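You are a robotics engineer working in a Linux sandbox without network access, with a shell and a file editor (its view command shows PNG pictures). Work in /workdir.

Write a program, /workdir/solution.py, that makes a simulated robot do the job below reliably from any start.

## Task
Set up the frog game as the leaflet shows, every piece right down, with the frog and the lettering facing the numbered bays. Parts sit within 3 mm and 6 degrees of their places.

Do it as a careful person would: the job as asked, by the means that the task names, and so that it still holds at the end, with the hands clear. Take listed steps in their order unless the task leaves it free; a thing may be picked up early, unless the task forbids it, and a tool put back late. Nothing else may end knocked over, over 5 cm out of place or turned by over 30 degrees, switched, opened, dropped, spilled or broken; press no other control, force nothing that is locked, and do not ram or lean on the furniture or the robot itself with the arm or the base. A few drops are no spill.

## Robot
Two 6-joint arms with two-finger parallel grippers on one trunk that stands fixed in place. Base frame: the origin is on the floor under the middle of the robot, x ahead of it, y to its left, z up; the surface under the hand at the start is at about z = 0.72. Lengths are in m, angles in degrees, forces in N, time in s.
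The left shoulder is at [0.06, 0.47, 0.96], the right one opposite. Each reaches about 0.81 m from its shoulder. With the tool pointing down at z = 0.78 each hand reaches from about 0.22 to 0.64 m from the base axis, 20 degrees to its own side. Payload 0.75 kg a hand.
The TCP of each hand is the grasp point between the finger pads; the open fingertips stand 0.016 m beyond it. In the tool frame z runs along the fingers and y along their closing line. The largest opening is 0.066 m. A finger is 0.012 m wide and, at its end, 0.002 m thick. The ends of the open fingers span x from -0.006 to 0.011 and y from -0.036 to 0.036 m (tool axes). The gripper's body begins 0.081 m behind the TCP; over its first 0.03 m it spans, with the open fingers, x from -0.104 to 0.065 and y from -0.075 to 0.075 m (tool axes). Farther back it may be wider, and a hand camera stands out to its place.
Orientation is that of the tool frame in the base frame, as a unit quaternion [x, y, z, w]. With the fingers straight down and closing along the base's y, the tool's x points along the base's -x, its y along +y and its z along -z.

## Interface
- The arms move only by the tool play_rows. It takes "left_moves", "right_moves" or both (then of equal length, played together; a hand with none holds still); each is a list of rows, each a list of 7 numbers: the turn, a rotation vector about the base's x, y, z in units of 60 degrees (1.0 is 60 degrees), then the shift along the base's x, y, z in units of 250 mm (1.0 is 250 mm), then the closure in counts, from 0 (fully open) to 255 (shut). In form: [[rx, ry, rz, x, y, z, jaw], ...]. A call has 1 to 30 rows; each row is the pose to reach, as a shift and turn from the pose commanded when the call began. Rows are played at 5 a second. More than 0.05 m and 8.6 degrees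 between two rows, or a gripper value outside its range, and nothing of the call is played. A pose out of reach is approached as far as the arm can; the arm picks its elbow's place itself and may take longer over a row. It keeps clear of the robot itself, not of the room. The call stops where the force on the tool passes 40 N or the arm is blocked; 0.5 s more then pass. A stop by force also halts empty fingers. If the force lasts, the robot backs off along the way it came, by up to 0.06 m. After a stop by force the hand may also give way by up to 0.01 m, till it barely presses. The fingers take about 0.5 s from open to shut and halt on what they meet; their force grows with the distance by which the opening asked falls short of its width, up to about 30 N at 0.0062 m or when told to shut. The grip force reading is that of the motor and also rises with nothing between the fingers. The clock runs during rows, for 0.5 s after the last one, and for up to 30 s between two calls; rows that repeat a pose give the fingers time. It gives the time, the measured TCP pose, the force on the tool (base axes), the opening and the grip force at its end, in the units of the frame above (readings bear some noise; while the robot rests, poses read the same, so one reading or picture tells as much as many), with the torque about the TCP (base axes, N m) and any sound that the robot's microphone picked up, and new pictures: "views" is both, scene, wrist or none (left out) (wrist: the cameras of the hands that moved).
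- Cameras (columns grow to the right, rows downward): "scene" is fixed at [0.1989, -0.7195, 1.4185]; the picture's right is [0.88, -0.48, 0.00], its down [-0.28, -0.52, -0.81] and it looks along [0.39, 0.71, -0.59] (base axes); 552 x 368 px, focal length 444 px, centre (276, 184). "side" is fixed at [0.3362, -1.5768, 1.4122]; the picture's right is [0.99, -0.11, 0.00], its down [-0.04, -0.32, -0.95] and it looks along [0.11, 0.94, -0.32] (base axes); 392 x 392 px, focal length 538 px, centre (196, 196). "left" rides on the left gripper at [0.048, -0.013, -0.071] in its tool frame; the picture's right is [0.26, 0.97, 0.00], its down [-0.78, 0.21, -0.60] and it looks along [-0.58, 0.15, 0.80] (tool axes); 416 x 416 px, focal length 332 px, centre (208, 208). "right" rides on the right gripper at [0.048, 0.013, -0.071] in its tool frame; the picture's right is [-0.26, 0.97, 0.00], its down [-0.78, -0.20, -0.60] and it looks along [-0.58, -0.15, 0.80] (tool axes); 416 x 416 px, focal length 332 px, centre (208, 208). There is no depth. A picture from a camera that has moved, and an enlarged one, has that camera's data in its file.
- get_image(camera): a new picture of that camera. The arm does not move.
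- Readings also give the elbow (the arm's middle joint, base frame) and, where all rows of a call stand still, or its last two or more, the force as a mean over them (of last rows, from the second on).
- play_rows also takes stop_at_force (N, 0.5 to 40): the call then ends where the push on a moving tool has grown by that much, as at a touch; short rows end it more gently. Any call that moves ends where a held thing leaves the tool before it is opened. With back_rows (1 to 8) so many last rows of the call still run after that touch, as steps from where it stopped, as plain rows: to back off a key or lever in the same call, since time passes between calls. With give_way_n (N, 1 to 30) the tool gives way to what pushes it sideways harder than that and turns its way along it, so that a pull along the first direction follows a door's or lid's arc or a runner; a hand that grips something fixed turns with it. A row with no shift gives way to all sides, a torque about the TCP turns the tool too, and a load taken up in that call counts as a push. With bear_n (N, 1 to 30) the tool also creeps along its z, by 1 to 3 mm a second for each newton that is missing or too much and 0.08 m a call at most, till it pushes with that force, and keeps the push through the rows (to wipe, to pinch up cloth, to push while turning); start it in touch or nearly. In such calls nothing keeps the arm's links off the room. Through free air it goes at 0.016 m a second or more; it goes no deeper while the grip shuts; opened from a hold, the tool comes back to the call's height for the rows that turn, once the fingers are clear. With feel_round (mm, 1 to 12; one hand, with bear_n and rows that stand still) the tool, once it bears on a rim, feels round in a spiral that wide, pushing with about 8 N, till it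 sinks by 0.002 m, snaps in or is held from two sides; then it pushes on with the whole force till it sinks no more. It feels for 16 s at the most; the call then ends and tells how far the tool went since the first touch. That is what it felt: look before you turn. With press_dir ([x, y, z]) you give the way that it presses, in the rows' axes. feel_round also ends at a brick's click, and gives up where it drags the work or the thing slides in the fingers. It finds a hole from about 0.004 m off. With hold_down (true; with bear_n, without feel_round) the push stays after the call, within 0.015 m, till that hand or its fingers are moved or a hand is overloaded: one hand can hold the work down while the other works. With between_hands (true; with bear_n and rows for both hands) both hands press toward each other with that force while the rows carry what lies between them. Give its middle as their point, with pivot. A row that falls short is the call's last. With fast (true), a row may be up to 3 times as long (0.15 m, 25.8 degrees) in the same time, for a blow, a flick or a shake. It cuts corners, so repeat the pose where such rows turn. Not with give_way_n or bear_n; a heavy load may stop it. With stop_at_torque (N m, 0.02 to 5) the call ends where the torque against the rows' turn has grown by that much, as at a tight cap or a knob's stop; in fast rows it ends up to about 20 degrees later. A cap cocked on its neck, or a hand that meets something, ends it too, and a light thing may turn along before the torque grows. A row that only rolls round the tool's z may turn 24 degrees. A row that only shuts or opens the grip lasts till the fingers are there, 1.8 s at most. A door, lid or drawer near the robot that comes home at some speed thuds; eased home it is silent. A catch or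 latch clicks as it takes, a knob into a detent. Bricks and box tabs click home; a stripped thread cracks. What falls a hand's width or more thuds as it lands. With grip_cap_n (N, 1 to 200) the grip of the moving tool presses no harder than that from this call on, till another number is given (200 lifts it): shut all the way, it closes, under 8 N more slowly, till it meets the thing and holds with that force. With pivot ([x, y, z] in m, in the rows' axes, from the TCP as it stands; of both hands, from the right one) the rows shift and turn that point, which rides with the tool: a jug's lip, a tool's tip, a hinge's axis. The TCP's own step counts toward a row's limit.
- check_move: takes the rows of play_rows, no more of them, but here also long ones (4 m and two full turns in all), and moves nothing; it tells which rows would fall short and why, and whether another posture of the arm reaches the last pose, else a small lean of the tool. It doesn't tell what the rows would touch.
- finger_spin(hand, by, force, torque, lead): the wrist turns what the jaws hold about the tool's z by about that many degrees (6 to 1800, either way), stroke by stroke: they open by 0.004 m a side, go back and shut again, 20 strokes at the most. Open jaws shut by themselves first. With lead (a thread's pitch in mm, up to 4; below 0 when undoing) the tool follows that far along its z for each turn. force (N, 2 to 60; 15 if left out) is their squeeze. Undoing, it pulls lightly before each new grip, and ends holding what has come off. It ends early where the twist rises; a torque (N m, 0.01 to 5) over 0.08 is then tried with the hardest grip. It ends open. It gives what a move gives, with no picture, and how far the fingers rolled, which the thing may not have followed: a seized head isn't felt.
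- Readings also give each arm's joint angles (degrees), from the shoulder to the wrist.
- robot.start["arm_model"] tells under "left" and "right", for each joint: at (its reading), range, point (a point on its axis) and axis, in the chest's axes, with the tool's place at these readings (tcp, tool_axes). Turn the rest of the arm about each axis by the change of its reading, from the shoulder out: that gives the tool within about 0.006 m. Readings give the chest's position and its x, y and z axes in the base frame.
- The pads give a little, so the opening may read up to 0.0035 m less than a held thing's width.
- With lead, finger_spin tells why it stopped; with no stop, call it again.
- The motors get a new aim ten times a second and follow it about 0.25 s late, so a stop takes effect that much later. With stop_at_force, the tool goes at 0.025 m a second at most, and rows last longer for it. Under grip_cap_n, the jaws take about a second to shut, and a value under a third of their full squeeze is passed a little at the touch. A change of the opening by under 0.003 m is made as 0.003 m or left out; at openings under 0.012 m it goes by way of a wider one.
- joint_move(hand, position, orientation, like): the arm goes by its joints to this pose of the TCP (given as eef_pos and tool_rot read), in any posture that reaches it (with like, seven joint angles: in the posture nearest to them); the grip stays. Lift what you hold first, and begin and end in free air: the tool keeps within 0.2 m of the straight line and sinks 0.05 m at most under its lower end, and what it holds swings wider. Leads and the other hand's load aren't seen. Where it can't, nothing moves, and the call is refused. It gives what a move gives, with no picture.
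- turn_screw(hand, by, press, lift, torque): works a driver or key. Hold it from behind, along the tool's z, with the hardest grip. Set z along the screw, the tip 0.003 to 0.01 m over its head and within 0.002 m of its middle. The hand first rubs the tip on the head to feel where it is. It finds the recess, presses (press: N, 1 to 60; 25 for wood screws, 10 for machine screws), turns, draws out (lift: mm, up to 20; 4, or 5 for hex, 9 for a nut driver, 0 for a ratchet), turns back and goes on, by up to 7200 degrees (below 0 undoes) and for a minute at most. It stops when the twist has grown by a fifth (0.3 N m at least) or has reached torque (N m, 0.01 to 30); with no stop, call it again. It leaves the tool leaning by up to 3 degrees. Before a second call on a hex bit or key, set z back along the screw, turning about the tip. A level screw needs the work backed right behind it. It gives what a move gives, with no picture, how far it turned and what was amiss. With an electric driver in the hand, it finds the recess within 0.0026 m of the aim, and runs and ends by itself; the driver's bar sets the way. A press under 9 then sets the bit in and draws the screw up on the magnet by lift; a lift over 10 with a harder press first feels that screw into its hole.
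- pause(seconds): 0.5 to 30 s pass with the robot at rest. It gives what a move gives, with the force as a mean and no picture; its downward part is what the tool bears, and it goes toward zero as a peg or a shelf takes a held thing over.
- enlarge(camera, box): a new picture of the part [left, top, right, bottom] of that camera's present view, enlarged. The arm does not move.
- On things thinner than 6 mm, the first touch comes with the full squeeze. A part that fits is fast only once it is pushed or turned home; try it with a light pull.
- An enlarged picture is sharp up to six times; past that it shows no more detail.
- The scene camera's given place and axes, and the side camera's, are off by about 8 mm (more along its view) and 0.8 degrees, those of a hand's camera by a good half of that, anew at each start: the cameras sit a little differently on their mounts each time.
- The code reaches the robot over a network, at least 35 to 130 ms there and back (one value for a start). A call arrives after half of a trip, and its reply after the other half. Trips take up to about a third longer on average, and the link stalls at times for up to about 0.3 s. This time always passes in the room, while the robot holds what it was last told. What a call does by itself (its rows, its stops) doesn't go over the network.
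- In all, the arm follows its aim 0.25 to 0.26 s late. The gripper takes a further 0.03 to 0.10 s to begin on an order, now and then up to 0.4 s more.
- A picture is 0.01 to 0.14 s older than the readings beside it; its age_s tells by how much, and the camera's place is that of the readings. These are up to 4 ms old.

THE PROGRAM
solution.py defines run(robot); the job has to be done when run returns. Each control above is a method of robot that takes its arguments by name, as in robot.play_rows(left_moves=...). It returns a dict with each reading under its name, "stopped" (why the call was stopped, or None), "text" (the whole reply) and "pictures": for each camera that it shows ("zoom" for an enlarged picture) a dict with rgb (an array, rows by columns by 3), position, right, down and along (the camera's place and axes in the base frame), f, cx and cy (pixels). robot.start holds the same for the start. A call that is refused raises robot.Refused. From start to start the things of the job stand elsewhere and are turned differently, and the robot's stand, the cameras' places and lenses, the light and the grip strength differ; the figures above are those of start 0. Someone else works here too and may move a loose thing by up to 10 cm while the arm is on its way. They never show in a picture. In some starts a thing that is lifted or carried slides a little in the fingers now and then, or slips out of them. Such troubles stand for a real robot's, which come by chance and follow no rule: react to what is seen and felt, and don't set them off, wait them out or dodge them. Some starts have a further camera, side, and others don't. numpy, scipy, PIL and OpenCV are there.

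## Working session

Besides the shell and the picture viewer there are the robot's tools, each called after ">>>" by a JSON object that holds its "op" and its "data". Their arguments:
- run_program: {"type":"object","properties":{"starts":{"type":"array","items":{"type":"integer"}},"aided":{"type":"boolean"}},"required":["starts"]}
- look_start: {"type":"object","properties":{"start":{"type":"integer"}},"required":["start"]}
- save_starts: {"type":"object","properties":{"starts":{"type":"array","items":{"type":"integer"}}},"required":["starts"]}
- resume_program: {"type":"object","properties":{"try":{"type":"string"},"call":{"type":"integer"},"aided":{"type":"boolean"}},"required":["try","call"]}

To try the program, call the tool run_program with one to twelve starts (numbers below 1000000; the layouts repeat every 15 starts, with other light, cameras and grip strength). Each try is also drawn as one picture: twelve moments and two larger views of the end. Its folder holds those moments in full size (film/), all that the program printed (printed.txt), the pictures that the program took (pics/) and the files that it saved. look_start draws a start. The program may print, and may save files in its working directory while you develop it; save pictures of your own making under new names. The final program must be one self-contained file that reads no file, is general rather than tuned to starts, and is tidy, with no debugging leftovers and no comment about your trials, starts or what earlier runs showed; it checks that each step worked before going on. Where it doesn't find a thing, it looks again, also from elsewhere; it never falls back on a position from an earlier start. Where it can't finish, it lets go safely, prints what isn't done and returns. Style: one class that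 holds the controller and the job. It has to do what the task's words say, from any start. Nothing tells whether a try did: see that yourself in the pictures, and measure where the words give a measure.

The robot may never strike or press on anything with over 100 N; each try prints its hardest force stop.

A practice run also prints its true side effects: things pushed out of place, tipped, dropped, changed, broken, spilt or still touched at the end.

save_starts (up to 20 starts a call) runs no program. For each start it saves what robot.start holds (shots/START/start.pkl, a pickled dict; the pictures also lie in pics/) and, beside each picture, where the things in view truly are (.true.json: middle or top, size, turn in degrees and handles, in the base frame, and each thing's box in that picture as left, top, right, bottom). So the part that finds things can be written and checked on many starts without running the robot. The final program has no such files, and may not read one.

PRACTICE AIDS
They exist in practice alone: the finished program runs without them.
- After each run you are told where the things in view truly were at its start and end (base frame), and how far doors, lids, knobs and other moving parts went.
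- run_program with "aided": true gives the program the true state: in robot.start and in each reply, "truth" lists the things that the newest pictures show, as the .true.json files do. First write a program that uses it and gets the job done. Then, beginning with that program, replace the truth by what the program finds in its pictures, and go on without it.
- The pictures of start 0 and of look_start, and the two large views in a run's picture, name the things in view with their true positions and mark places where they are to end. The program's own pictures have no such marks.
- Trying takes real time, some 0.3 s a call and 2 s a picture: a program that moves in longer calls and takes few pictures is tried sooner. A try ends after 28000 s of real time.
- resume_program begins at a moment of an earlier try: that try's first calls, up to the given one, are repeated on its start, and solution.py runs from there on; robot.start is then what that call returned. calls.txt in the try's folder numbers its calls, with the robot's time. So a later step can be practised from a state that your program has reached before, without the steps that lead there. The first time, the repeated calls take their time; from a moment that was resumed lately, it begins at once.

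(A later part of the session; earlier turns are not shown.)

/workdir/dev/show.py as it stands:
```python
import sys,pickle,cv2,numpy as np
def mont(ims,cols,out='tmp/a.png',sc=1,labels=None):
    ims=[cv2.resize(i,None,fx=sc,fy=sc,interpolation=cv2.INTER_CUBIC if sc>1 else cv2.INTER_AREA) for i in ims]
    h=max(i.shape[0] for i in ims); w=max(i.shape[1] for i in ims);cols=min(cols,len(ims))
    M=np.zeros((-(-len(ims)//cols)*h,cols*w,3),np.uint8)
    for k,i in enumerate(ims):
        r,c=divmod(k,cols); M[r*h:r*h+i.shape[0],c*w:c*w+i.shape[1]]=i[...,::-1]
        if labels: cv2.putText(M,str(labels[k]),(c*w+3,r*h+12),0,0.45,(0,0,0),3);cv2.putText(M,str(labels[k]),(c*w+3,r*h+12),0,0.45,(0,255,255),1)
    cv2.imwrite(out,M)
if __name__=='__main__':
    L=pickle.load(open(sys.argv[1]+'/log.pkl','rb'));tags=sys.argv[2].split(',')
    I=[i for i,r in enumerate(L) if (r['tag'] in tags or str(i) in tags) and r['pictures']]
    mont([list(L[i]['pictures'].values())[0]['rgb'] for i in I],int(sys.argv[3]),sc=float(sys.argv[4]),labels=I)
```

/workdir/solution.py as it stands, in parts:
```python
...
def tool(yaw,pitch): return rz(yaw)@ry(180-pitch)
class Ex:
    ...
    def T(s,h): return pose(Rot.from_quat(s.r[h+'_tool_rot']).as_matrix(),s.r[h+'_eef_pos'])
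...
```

View /workdir/tmp/a.png

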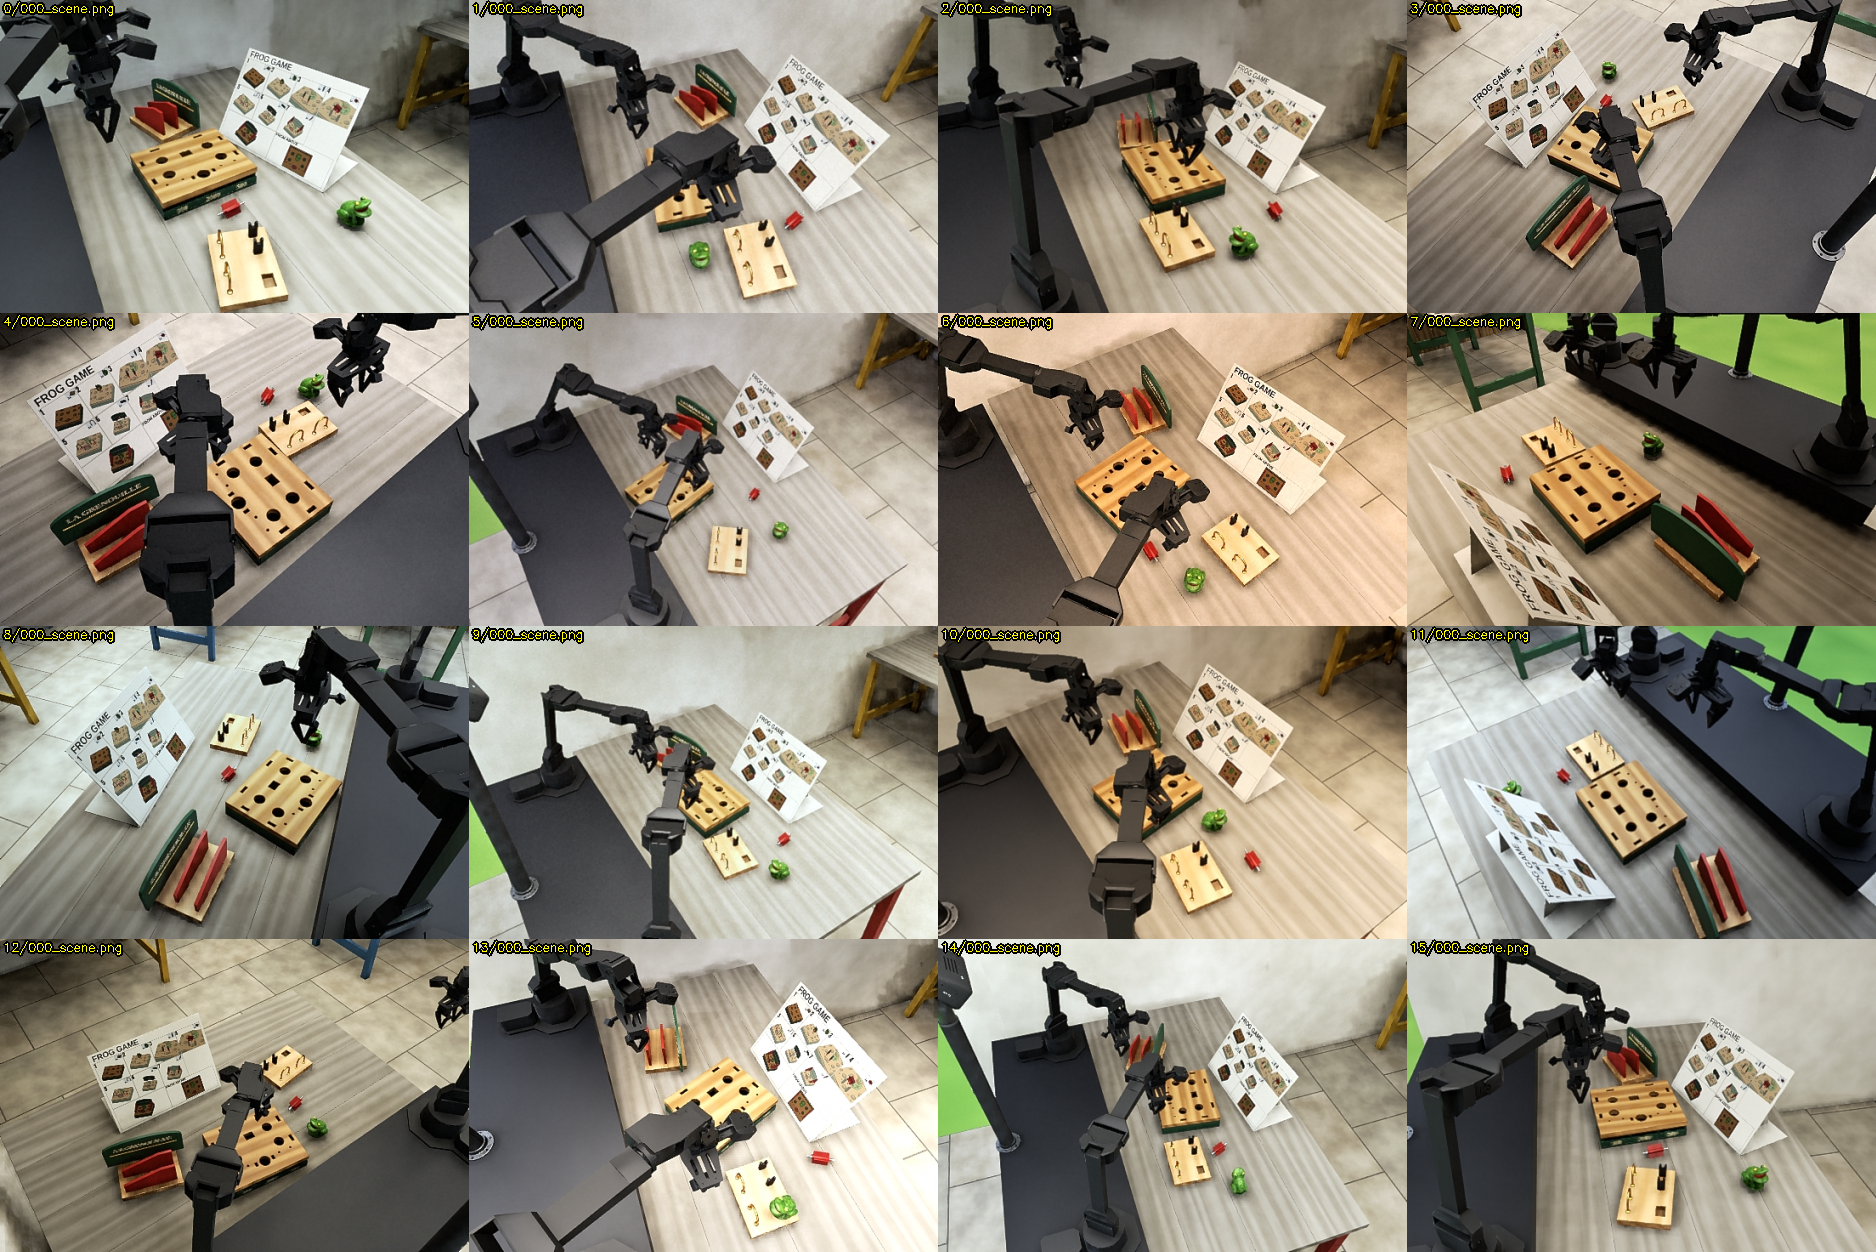

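```bash
cd /workdir
python3 - <<'E'
import sys,pickle;sys.path.insert(0,'dev')
from show import mont
V=pickle.load(open('tmp/views.pkl','rb'))
from collections import Counter
print(Counter((v['s'],v['tag']) for v in V))
ims=[];lab=[]
for tag,n in (('hoop',3),('post',3),('wheel',3),('rack_full',4),('block_full',1),('frog',1)):
    I=[i for i,v in enumerate(V) if v['tag']==tag]
    for i in I[::max(1,len(I)//n)][:n]: ims.append(V[i]['pic']['rgb']);lab.append(i)
mont(ims,5,labels=lab,sc=.95)
E
```

```text
Counter({(1, 'frog'): 23, (4, 'frog'): 17, (4, 'rack_full'): 11, (4, 'block_full'): 9, (1, 'block_full'): 8, (1, 'rack_full'): 7, (4, 'hoop'): 4, (4, 'post'): 4, (4, 'wheel'): 4, (1, 'hoop'): 4, (1, 'post'): 4, (1, 'wheel'): 4})
```

View /workdir/tmp/a.png

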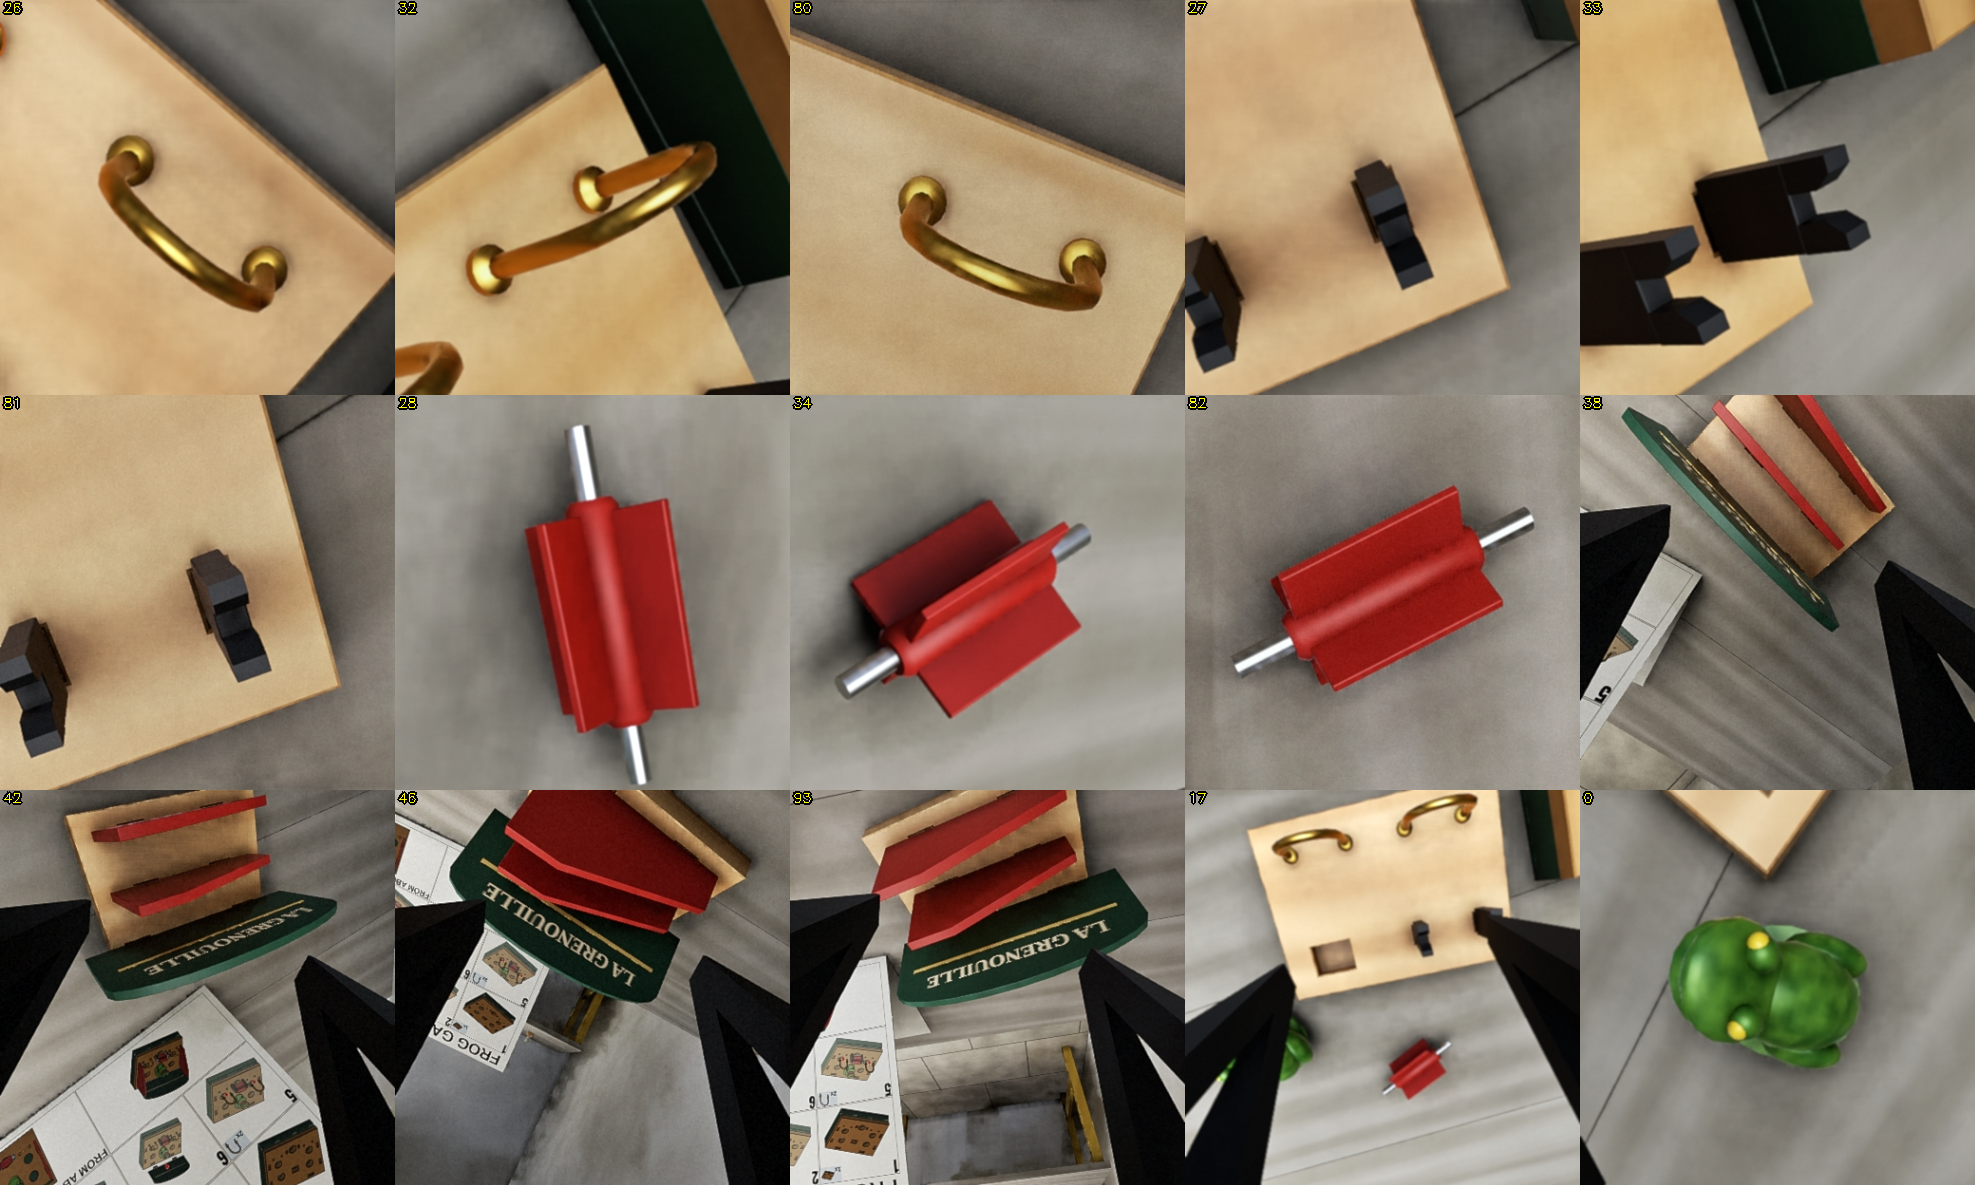

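```bash
mkdir -p /workdir/dev/src && cd /workdir && cat > dev/src/10_geom.py <<'E'
"""Sets up the frog game with two soft arms, guided by their hand cameras.

One Kalman filter holds the arms' calibration and the pose of every thing. It is fed by
fitting the things' outlines to pictures; while one hand works, the other one watches.
Lengths are in millimetres and angles in degrees, but a twist is (radians, millimetres).
"""
from itertools import product
from types import SimpleNamespace as Record

import cv2
import numpy as np
from numpy.linalg import norm
from scipy.spatial import ConvexHull
from scipy.spatial.transform import Rotation


# ---------------------------------------------------------------------------- poses

def shift(x=0.0, y=0.0, z=0.0):
    pose = np.eye(4)
    pose[:3, 3] = x, y, z
    return pose


def turn(axis, angle):
    i, j = {'x': (1, 2), 'y': (2, 0), 'z': (0, 1)}[axis]
    pose = np.eye(4)
    pose[i, i] = pose[j, j] = np.cos(np.radians(angle))
    pose[j, i] = np.sin(np.radians(angle))
    pose[i, j] = -pose[j, i]
    return pose


def upright(x, y, z, yaw=0.0):
    return shift(x, y, z) @ turn('z', yaw)


def yaw_of(pose):
    return np.degrees(np.arctan2(pose[1, 0], pose[0, 0]))


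def wrap(angle):
    return (angle + 180) % 360 - 180


def inv(pose):
    back = np.eye(4)
    back[:3, :3] = pose[:3, :3].T
    back[:3, 3] = -pose[:3, 3] @ pose[:3, :3]
    return back


def apply(pose, points):
    return np.asarray(points) @ pose[:3, :3].T + pose[:3, 3]


def unit(vectors):
    return vectors / (norm(vectors, axis=-1, keepdims=True) + 1e-12)


def exp(twist):
    pose = shift(*twist[3:])
    pose[:3, :3] = Rotation.from_rotvec(twist[:3]).as_matrix()
    return pose


def log(pose):
    return np.r_[Rotation.from_matrix(pose[:3, :3]).as_rotvec(), pose[:3, 3]]


def adjoint(pose):
    """Takes a twist in the pose's own frame to the frame in which the pose is given."""
    matrix = np.zeros((6, 6))
    matrix[:3, :3] = matrix[3:, 3:] = pose[:3, :3]
    matrix[3:, :3] = np.cross(pose[:3, 3], pose[:3, :3].T).T
    return matrix


def spread(degrees, millimetres):
    """The covariance of a twist with these standard deviations."""
    return np.diag(np.r_[np.radians(degrees) * np.ones(3), np.ones(3) * millimetres] ** 2)


def circle(count):
    angles = np.arange(count) * 2 * np.pi / count
    return np.c_[np.cos(angles), np.sin(angles), np.zeros(count)]


# --------------------------------------------------------------------------- solids

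def convex(points, paint, frame=np.eye(4)):
    """The convex hull of points given in a frame, whose axes also align its bounding box."""
    points = np.asarray(points, float)
    low, high = points.min(0), points.max(0)
    hull = ConvexHull(apply(frame, points))
    normals = hull.equations[:, :3]
    edges = [(*np.delete(hull.simplices[a], k), a, b)
             for a, others in enumerate(hull.neighbors) for k, b in enumerate(others)
             if a < b and normals[a] @ normals[b] < 0.99999]
    return Record(paint=paint, frame=frame @ shift(*(low + high) / 2), half=(high - low) / 2,
                  hull=hull, edges=np.array(edges), round=False,
                  planes=np.unique(hull.equations.round(6), axis=0))


def box(xs, ys, zs, paint, frame=np.eye(4)):
    return convex(list(product(xs, ys, zs)), paint, frame)


def plate(corners, thickness, paint):
    return convex([(x, y * thickness, z) for x, z in corners for y in (-0.5, 0.5)], paint)


def rod(rings, paint, frame):
    """A turned solid along the frame's z, from (radius, z) pairs."""
    return convex(np.vstack([circle(16) * r + [0, 0, z] for r, z in rings]), paint, frame)


def egg(centre, radii, pitch, paint):
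    rings = [circle(12) * np.cos(a) + [0, 0, np.sin(a)] for a in np.radians(range(-88, 89, 22))]
    solid = convex(np.vstack(rings) * radii, paint, shift(*centre) @ turn('x', pitch))
    solid.round = True
    return solid


def shape(solids, holes=(), step=8.0):
    """A rigid thing: solids, holes in its plane z = 0, and points all over its skin."""
    points = []
    for solid in solids:
        for a, b, c in solid.hull.points[solid.hull.simplices]:
            n = int(max(norm(a - b), norm(b - c), norm(c - a)) / step) + 1
            i, j = np.triu_indices(n + 1)
            points.append(a + np.outer(i / n, b - a) + np.outer(1 - j / n, c - a))
    points = np.vstack([solid.hull.points for solid in solids] + points)
    low, high = points.min(0), points.max(0)
    keep = np.unique(np.floor(points / step), axis=0, return_index=True)[1]
    return Record(solids=solids, holes=holes, skin=points[keep], paint=solids[0].paint,
                  centre=(low + high) / 2, half=(high - low) / 2)


def box_distance(points, half):
    """Signed distance from a box about the origin."""
    beyond = np.abs(points) - half
    return norm(np.maximum(beyond, 0), axis=-1) + np.minimum(beyond.max(-1), 0)


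def hit(solid, eyes, rays):
    """How far each ray runs before it enters the solid."""
    if solid.round:
        start = apply(inv(solid.frame), eyes) / solid.half
        way = rays @ solid.frame[:3, :3] / solid.half
        a, b = (way * way).sum(1), (way * start).sum(1)
        root = b * b - a * ((start * start).sum(1) - 1)
        return np.where((root > 0) & (b < 0), (-b - np.sqrt(np.abs(root))) / a, np.inf)
    slope = rays @ solid.planes[:, :3].T + 1e-12
    reach = -(eyes @ solid.planes[:, :3].T + solid.planes[:, 3]) / slope
    enter = np.where(slope < 0, reach, -np.inf).max(1)
    leave = np.where(slope > 0, reach, np.inf).min(1)
    return np.where((enter < leave) & (enter > 0), enter, np.inf)


def cast(scene, eyes, targets):
    """Distance, owner and paint of what the rays towards the targets meet first."""
    eyes = np.broadcast_to(eyes, targets.shape)
    rays = unit(targets - eyes)
    depth = np.full(len(rays), np.inf)
    owner, paint = np.full((2, len(rays)), '', object)

    def passing(start, way, centre, radius):
        offset = centre - start
        along = np.maximum((offset * way).sum(1), 0)
        return np.flatnonzero((offset * offset).sum(1) - along ** 2 < radius ** 2)

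    for name, pose, form in scene:
        near = passing(eyes, rays, apply(pose, form.centre), norm(form.half))
        start, way = apply(inv(pose), eyes[near]), rays[near] @ pose[:3, :3]
        for solid in form.solids if len(near) else ():
            some = passing(start, way, solid.frame[:3, 3], norm(solid.half))
            if len(some):
                reach = hit(solid, start[some], way[some])
                first = reach < depth[near[some]]
                index = near[some[first]]
                depth[index], owner[index], paint[index] = reach[first], name, solid.paint
    return depth, owner, paint


def silhouette(solid, eye, step):
    """Points along a solid's outline as seen from the eye, and the outward normals there."""
    if solid.round:
        seen_from = apply(inv(solid.frame), eye) / solid.half
        across = np.linalg.svd(seen_from[None])[2][[1, 2, 0]]
        far = seen_from @ seen_from
        ring = circle(int(2 * np.pi * solid.half.mean() / step) + 3) @ across
        ring = ring * np.sqrt(abs(1 - 1 / far)) + seen_from / far
        return (apply(solid.frame, ring * solid.half),
                unit(ring / solid.half) @ solid.frame[:3, :3].T)
    facing = solid.hull.equations @ np.r_[eye, 1] > 0
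    edges = solid.edges[facing[solid.edges[:, 2]] != facing[solid.edges[:, 3]]]
    start, end = solid.hull.points[edges[:, 0]], solid.hull.points[edges[:, 1]]
    lengths = norm(end - start, axis=1)
    marks = np.arange(step / 2, lengths.sum() - 1e-6, step)
    index = np.searchsorted(lengths.cumsum(), marks)
    way = unit(end - start)[index]
    points = end[index] - way * (lengths.cumsum()[index] - marks)[:, None]
    normals = unit(np.cross(way, points - eye))
    outward = np.sign((normals * (points - solid.hull.points.mean(0))).sum(1))
    return points, normals * outward[:, None]


def rim(hole, eye, step):
    """The same for the dark inside of a chamfered hole, round or square."""
    if len(hole) == 3:
        flat = circle(max(8, int(2 * np.pi * hole[2] / step)))
        points = flat * hole[2]
    else:
        flat = np.repeat(circle(4), 5, axis=0)
        along = np.tile(np.linspace(-0.65, 0.65, 5), 4)[:, None]
        points = (flat + flat[:, [1, 0, 2]] * along) * [*hole[2:], 0]
    points = points + [*hole[:2], 0]
    view = eye - points
    chamfer_hidden = (view * flat).sum(1) > view[:, 2]
    points = points + CHAMFER * np.where(chamfer_hidden[:, None], flat, [0, 0, -1])
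    normals = unit(np.cross(np.cross([0, 0, 1], flat), view))
    return points, normals * np.sign((normals * flat).sum(1))[:, None]


E
cat > dev/src/20_models.py <<'E'
# ------------------------------------------------------------------------- the game
# A part's origin is the middle of the face it rests on when seated; a base's origin is
# the middle of its top. The case's bays, the frog and the lettering face their own -y.

TABLE = 720.0
PEG = 15.0
CHAMFER = 1.2
BOTH = (-1, 1)


def peg(x, width, thickness, paint):
    return box((x - width / 2, x + width / 2), (-thickness / 2, thickness / 2), (-PEG, 0), paint)


def frog_shape():
    solids = [egg((0, 3.8, 27.6), (21.2, 33.1, 20.6), -38.4, 'frog'),
              egg((0, -19, 58.6), (21.9, 22.8, 7.7), -41.7, 'frog'),
              egg((0, -24, 39.2), (22, 22, 5.7), -4, 'frog'),
              egg((0, -18, 49), (18, 15, 8), -15, 'vague'),
              convex(np.vstack([circle(32) * [28, 34, 0] + [0, 0, z] for z in (0, 4.2)]), 'frog'),
              peg(0, 32, 24, 'black')]
    for side in BOTH:
        solids += [egg((19.5 * side, 13, 15.6), (8.3, 19.1, 12.5), -20, 'frog'),
                   egg((11.9 * side, -10.6, 64.6), (5.3, 5.3, 5.3), 0, 'frog'),
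                   egg((15 * side, -14.3, 67.6), (3.2, 3.2, 3.2), 0, 'yellow'),
                   egg((15 * side, -18, 14), (7, 9, 14), 0, 'vague')]
    return shape(solids, step=6)


def post_shape():
    horn = np.array([(3.5, 30), (11, 30), (11, 45), (6, 45), (3.5, 41)])
    return shape([box((-11, 11), (-4, 4), (0, 30), 'black'), peg(0, 14, 8, 'black')]
                 + [plate(horn * [side, 1], 8, 'black') for side in BOTH], step=4)


def wheel_shape():
    along_x = turn('y', 90)
    return shape([box((-22, 22), (-20, 20), (-1.2, 1.2), 'red', turn('x', 45 * side))
                  for side in BOTH]
                 + [rod([(4.5, -26), (5.7, -24.5), (5.7, 24.5), (4.5, 26)], 'red', along_x),
                    rod([(3, -41), (3, 41)], 'vague', along_x)], step=4)


def hoop_shape():
    solids = [rod([(3, -4.6), (3, 4.6)], 'brass', shift(z=31) @ turn('y', -angle) @ shift(21.6))
              for angle in np.arange(11.25, 180, 22.5)]
    for side in BOTH:
        solids += [rod([(3, -PEG), (3, 31)], 'brass', shift(22 * side)),
                   rod([(6, 0), (6, 2), (3.5, 4)], 'brass', shift(22 * side))]
    return shape(solids, step=4)


def side_shape():
    corners = [(-83.75, 0), (83.75, 0), (83.75, 85), (38.75, 85), (-83.75, 40)]
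    return shape([plate(corners, 9, 'red')] + [peg(45 * side, 24, 9, 'vague') for side in BOTH])


def back_shape():
    top = [(129.5 * t, 120 - 32 * t * t) for t in np.linspace(-1, 1, 13)]
    return shape([plate([(-129.5, 0), (129.5, 0)] + top, 9, 'green'),
                  box((-110, 110), (-4.7, -4), (60, 64), 'yellow')]
                 + [peg(70 * side, 28, 9, 'vague') for side in BOTH])


def case_shape():
    pairs = [(70, 103, 14.4, 4.9), (125, 58.7, 4.9, 12.4), (125, -31.3, 4.9, 12.4),
             (72, 45, 17), (80, -25, 17), (102, -62, 3.4), (58, -62, 3.4), (31, -70, 4.4, 7.4)]
    holes = [(0, -70, 18), (0, 40, 16.4, 12.4)]
    holes += [(hole[0] * side, *hole[1:]) for hole in pairs for side in BOTH]
    return shape([box((-140, 140), (-120, 120), (-18, 0), 'wood'),
                  box((-140, 140), (-120, 120), (-62, -18), 'green')], holes, 15)


SHAPES = {'case': case_shape(), 'frog': frog_shape(), 'post': post_shape(),
          'wheel': wheel_shape(), 'hoop': hoop_shape(), 'back': back_shape(),
          'side': side_shape(),
          'block': shape([box((-95, 95), (-70, 70), (-23, 0), 'wood')], step=15),
          'rack': shape([box((-100, 100), (-75, 75), (-23, 0), 'wood')], step=15)}

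# How high the origin of a thing is when it stands on the table.
STANDING = {'case': 62, 'block': 23, 'rack': 23, 'frog': PEG, 'wheel': 15}

# The parts' places in the case, in the leaflet's order.
SEATS = {'frog': shift(0, 40),
         'post 1': upright(-31, -70, 0, 90), 'post 2': upright(31, -70, 0, 90),
         'wheel': shift(0, -70, 33),
         'hoop 1': shift(-80, -62), 'hoop 2': shift(80, -62),
         'back board': shift(0, 103),
         'side board 1': upright(-125, 13.7, 0, 90), 'side board 2': upright(125, 13.7, 0, 90)}

# The sockets in which the parts come.
PACKED = {'post 1': ('block', upright(-70, 35, 0, 90)), 'post 2': ('block', upright(-20, 35, 0, 90)),
          'hoop 1': ('block', shift(-45, -45)), 'hoop 2': ('block', shift(45, -45)),
          'back board': ('rack', shift(0, 55)),
          'side board 1': ('rack', shift(0, -55)), 'side board 2': ('rack', shift())}


def kind(name):
    return name.split()[0]


# ------------------------------------------------------------------------ the robot

SHOULDER = {'left': np.array([60.0, 470, 960]), 'right': np.array([60.0, -470, 960])}
MIRROR = {'left': np.array([-1, 1, 1, -1, 1, -1]), 'right': np.ones(6)}
OTHER = {'left': 'right', 'right': 'left'}
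UPPER_ARM, FOREARM, HAND, ELBOW_SET = 305.9, 300.0, 200.0, 11.24
LOWEST = np.array([-25, -75, 38, -150, 14, -168])
HIGHEST = np.array([125, 64, 160, 150, 120, 168])
OPEN = 66.0
TIP = 16.0

FINGER = shape([convex([(x * half, y, z) for half, ys, z in
                        ((6, (0, 2.5), TIP), (28, (5, 27), -54), (28, (5, 27), -81))
                        for x in BOTH for y in ys], 'black')], step=6)
PALM = shape([box((-25, 25), (-75, 75), (-112, -81), 'black'),
              box((-60, 35), (-36, 36), (-215, -112), 'black'),
              box((-104, -55), (-25, 25), (-155, -102), 'black'),
              box((42, 66), (-26, 26), (-112, -69), 'black')], step=14)
LIMB = shape([box((-32, 32), (-38, 38), (0, FOREARM), 'black')], step=35)
ROOM = [('table', shift(500, 0, TABLE - 50), (900, 900, 50)),
        ('stand', shift(-40, 0, 780), (200, 640, 62)),
        ('wall', shift(500, 760, 1000), (900, 100, 900)),
        ('wall', shift(500, -800, 1000), (900, 100, 900))]


def links(hand, joints):
    """The frames of the six joints, and last that of the tool, seen from the shoulder."""
    a = joints * MIRROR[hand]
    elbow = turn('y', ELBOW_SET) @ shift(z=UPPER_ARM) @ turn('y', a[2] - ELBOW_SET)
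    frames = [turn('z', a[0])]
    for step in (turn('y', a[1]), elbow, shift(z=FOREARM) @ turn('z', a[3]),
                 turn('y', a[4]), turn('z', a[5]), shift(z=HAND)):
        frames.append(frames[-1] @ step)
    return frames


def solve(hand, tool):
    """The joints for a tool pose seen from the shoulder, or None beyond easy reach."""
    wrist = tool[:3, 3] - HAND * tool[:3, 2]
    far = norm(wrist)
    if not 100 < far < UPPER_ARM + FOREARM:
        return None
    swing = np.degrees(np.arctan2(wrist[1], wrist[0]))
    inner = np.arccos((UPPER_ARM ** 2 + far ** 2 - FOREARM ** 2) / (2 * UPPER_ARM * far))
    lean = np.degrees(np.arccos(wrist[2] / far) - inner)
    bend = np.degrees(np.arccos((far ** 2 - UPPER_ARM ** 2 - FOREARM ** 2)
                                / (2 * UPPER_ARM * FOREARM)))
    rest = (turn('z', swing) @ turn('y', lean + bend)).T @ tool
    twists = np.degrees([np.arctan2(rest[1, 2], rest[0, 2]), np.arccos(np.clip(rest[2, 2], -1, 1)),
                         np.arctan2(rest[2, 1], -rest[2, 0])])
    joints = np.array([swing, lean - ELBOW_SET, bend + ELBOW_SET, *twists]) * MIRROR[hand]
    return joints if (joints > LOWEST).all() and (joints < HIGHEST).all() else None


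E
cat > dev/build.py <<'E'
import glob,sys
def source(extra=()):
    return ''.join(open(f).read() for f in sorted(glob.glob('/workdir/dev/src/*.py')))+''.join('\n'+open(f).read() for f in extra)
if __name__=='__main__':
    open('/workdir/solution.py','w').write(source(sys.argv[1:]))
    open('/workdir/dev/sol.py','w').write(source())
E
python3 - <<'E'
import sys,time;sys.path.insert(0,'dev')
import build;open('dev/sol.py','w').write(build.source())
t=time.time();from sol import *;print(time.time()-t,{k:len(v.skin) for k,v in SHAPES.items()},len(FINGER.skin),len(PALM.skin),len(LIMB.skin))
import pickle
for s in (0,5):
  r=pickle.load(open(f'shots/{s}/start.pkl','rb'))
  for h in OTHER:
    q=np.delete(r[h+'_joint angles'],2);T=shift(*SHOULDER[h])@links(h,q)[-1];print(q,T[:3,3],r[h+'_eef_pos'],r[h+'_tool_rot'],solve(h,links(h,q)[-1]))
    p=r['pictures'][h];C=np.eye(4);C[:3]=np.c_[p['right'],p['down'],p['along'],np.array(p['position'])*1000];print((inv(T)@C).round(3)[:3].tolist(),p['f'],p['rgb'].shape)
print(r.keys())
E
```

```text
0.6048095226287842 {'case': 1235, 'frog': 757, 'post': 224, 'wheel': 544, 'hoop': 240, 'back': 1005, 'side': 439, 'block': 324, 'rack': 358} 340 462 80
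[51.7 15.5 69.6  0.  95.8 51.5] [ 328.61196005  129.87826584 1058.83603566] [0.3286, 0.1298, 1.059] [0.002, 1.0, 0.006, -0.004] [ 5.1700000e+01  1.5500000e+01  6.9600000e+01 -3.4821326e-16
  9.5800000e+01  5.1500000e+01]
[[0.256, -0.775, -0.578, 49.058], [0.967, 0.207, 0.151, -12.577], [0.002, -0.598, 0.802, -70.648]] 331.9 (416, 416, 3)
[59.9  9.4 74.2  0.2 97.2 59.7] [ 261.59287334 -120.85296667 1079.72677963] [0.2616, -0.121, 1.0795] [-0.002, 1.0, -0.005, -0.004] [59.9  9.4 74.2  0.2 97.2 59.7]
[[-0.256, -0.775, -0.578, 47.851], [0.967, -0.204, -0.156, 12.111], [0.003, -0.598, 0.801, -70.325]] 331.9 (416, 416, 3)
[55.5 32.9 61.2  0.1 86.7 55.1] [348.28140553  49.93269258 958.09672811] [0.3483, 0.0501, 0.9581] [0.004, 1.0, 0.005, -0.005] [55.5 32.9 61.2  0.1 86.7 55.1]
[[0.255, -0.777, -0.576, 47.652], [0.967, 0.204, 0.152, -13.515], [-0.0, -0.596, 0.803, -70.703]] 331.9 (416, 416, 3)
[39.9  4.4 79.5  0.  96.9 39.6] [ 349.97092971 -227.54666959 1086.47264388] [0.3502, -0.2279, 1.0862] [-0.002, 1.0, -0.005, -0.005] [3.99000000e+01 4.40000000e+00 7.95000000e+01 3.03550997e-16
 9.69000000e+01 3.96000000e+01]
[[-0.26, -0.775, -0.576, 47.56], [0.966, -0.207, -0.157, 12.864], [0.002, -0.597, 0.802, -70.337]] 331.9 (416, 416, 3)
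dict_keys(['stopped', 'text', 'time', 'left_eef_pos', 'left_tool_rot', 'left_ft_force', 'left_moment', 'left_finger_gap', 'left_finger_force', 'left_joint angles', 'left_elbow', 'right_eef_pos', 'right_tool_rot', 'right_ft_force', 'right_moment', 'right_finger_gap', 'right_finger_force', 'right_joint angles', 'right_elbow', 'chest position', 'chest axes', 'pictures', 'arm_model'])
```

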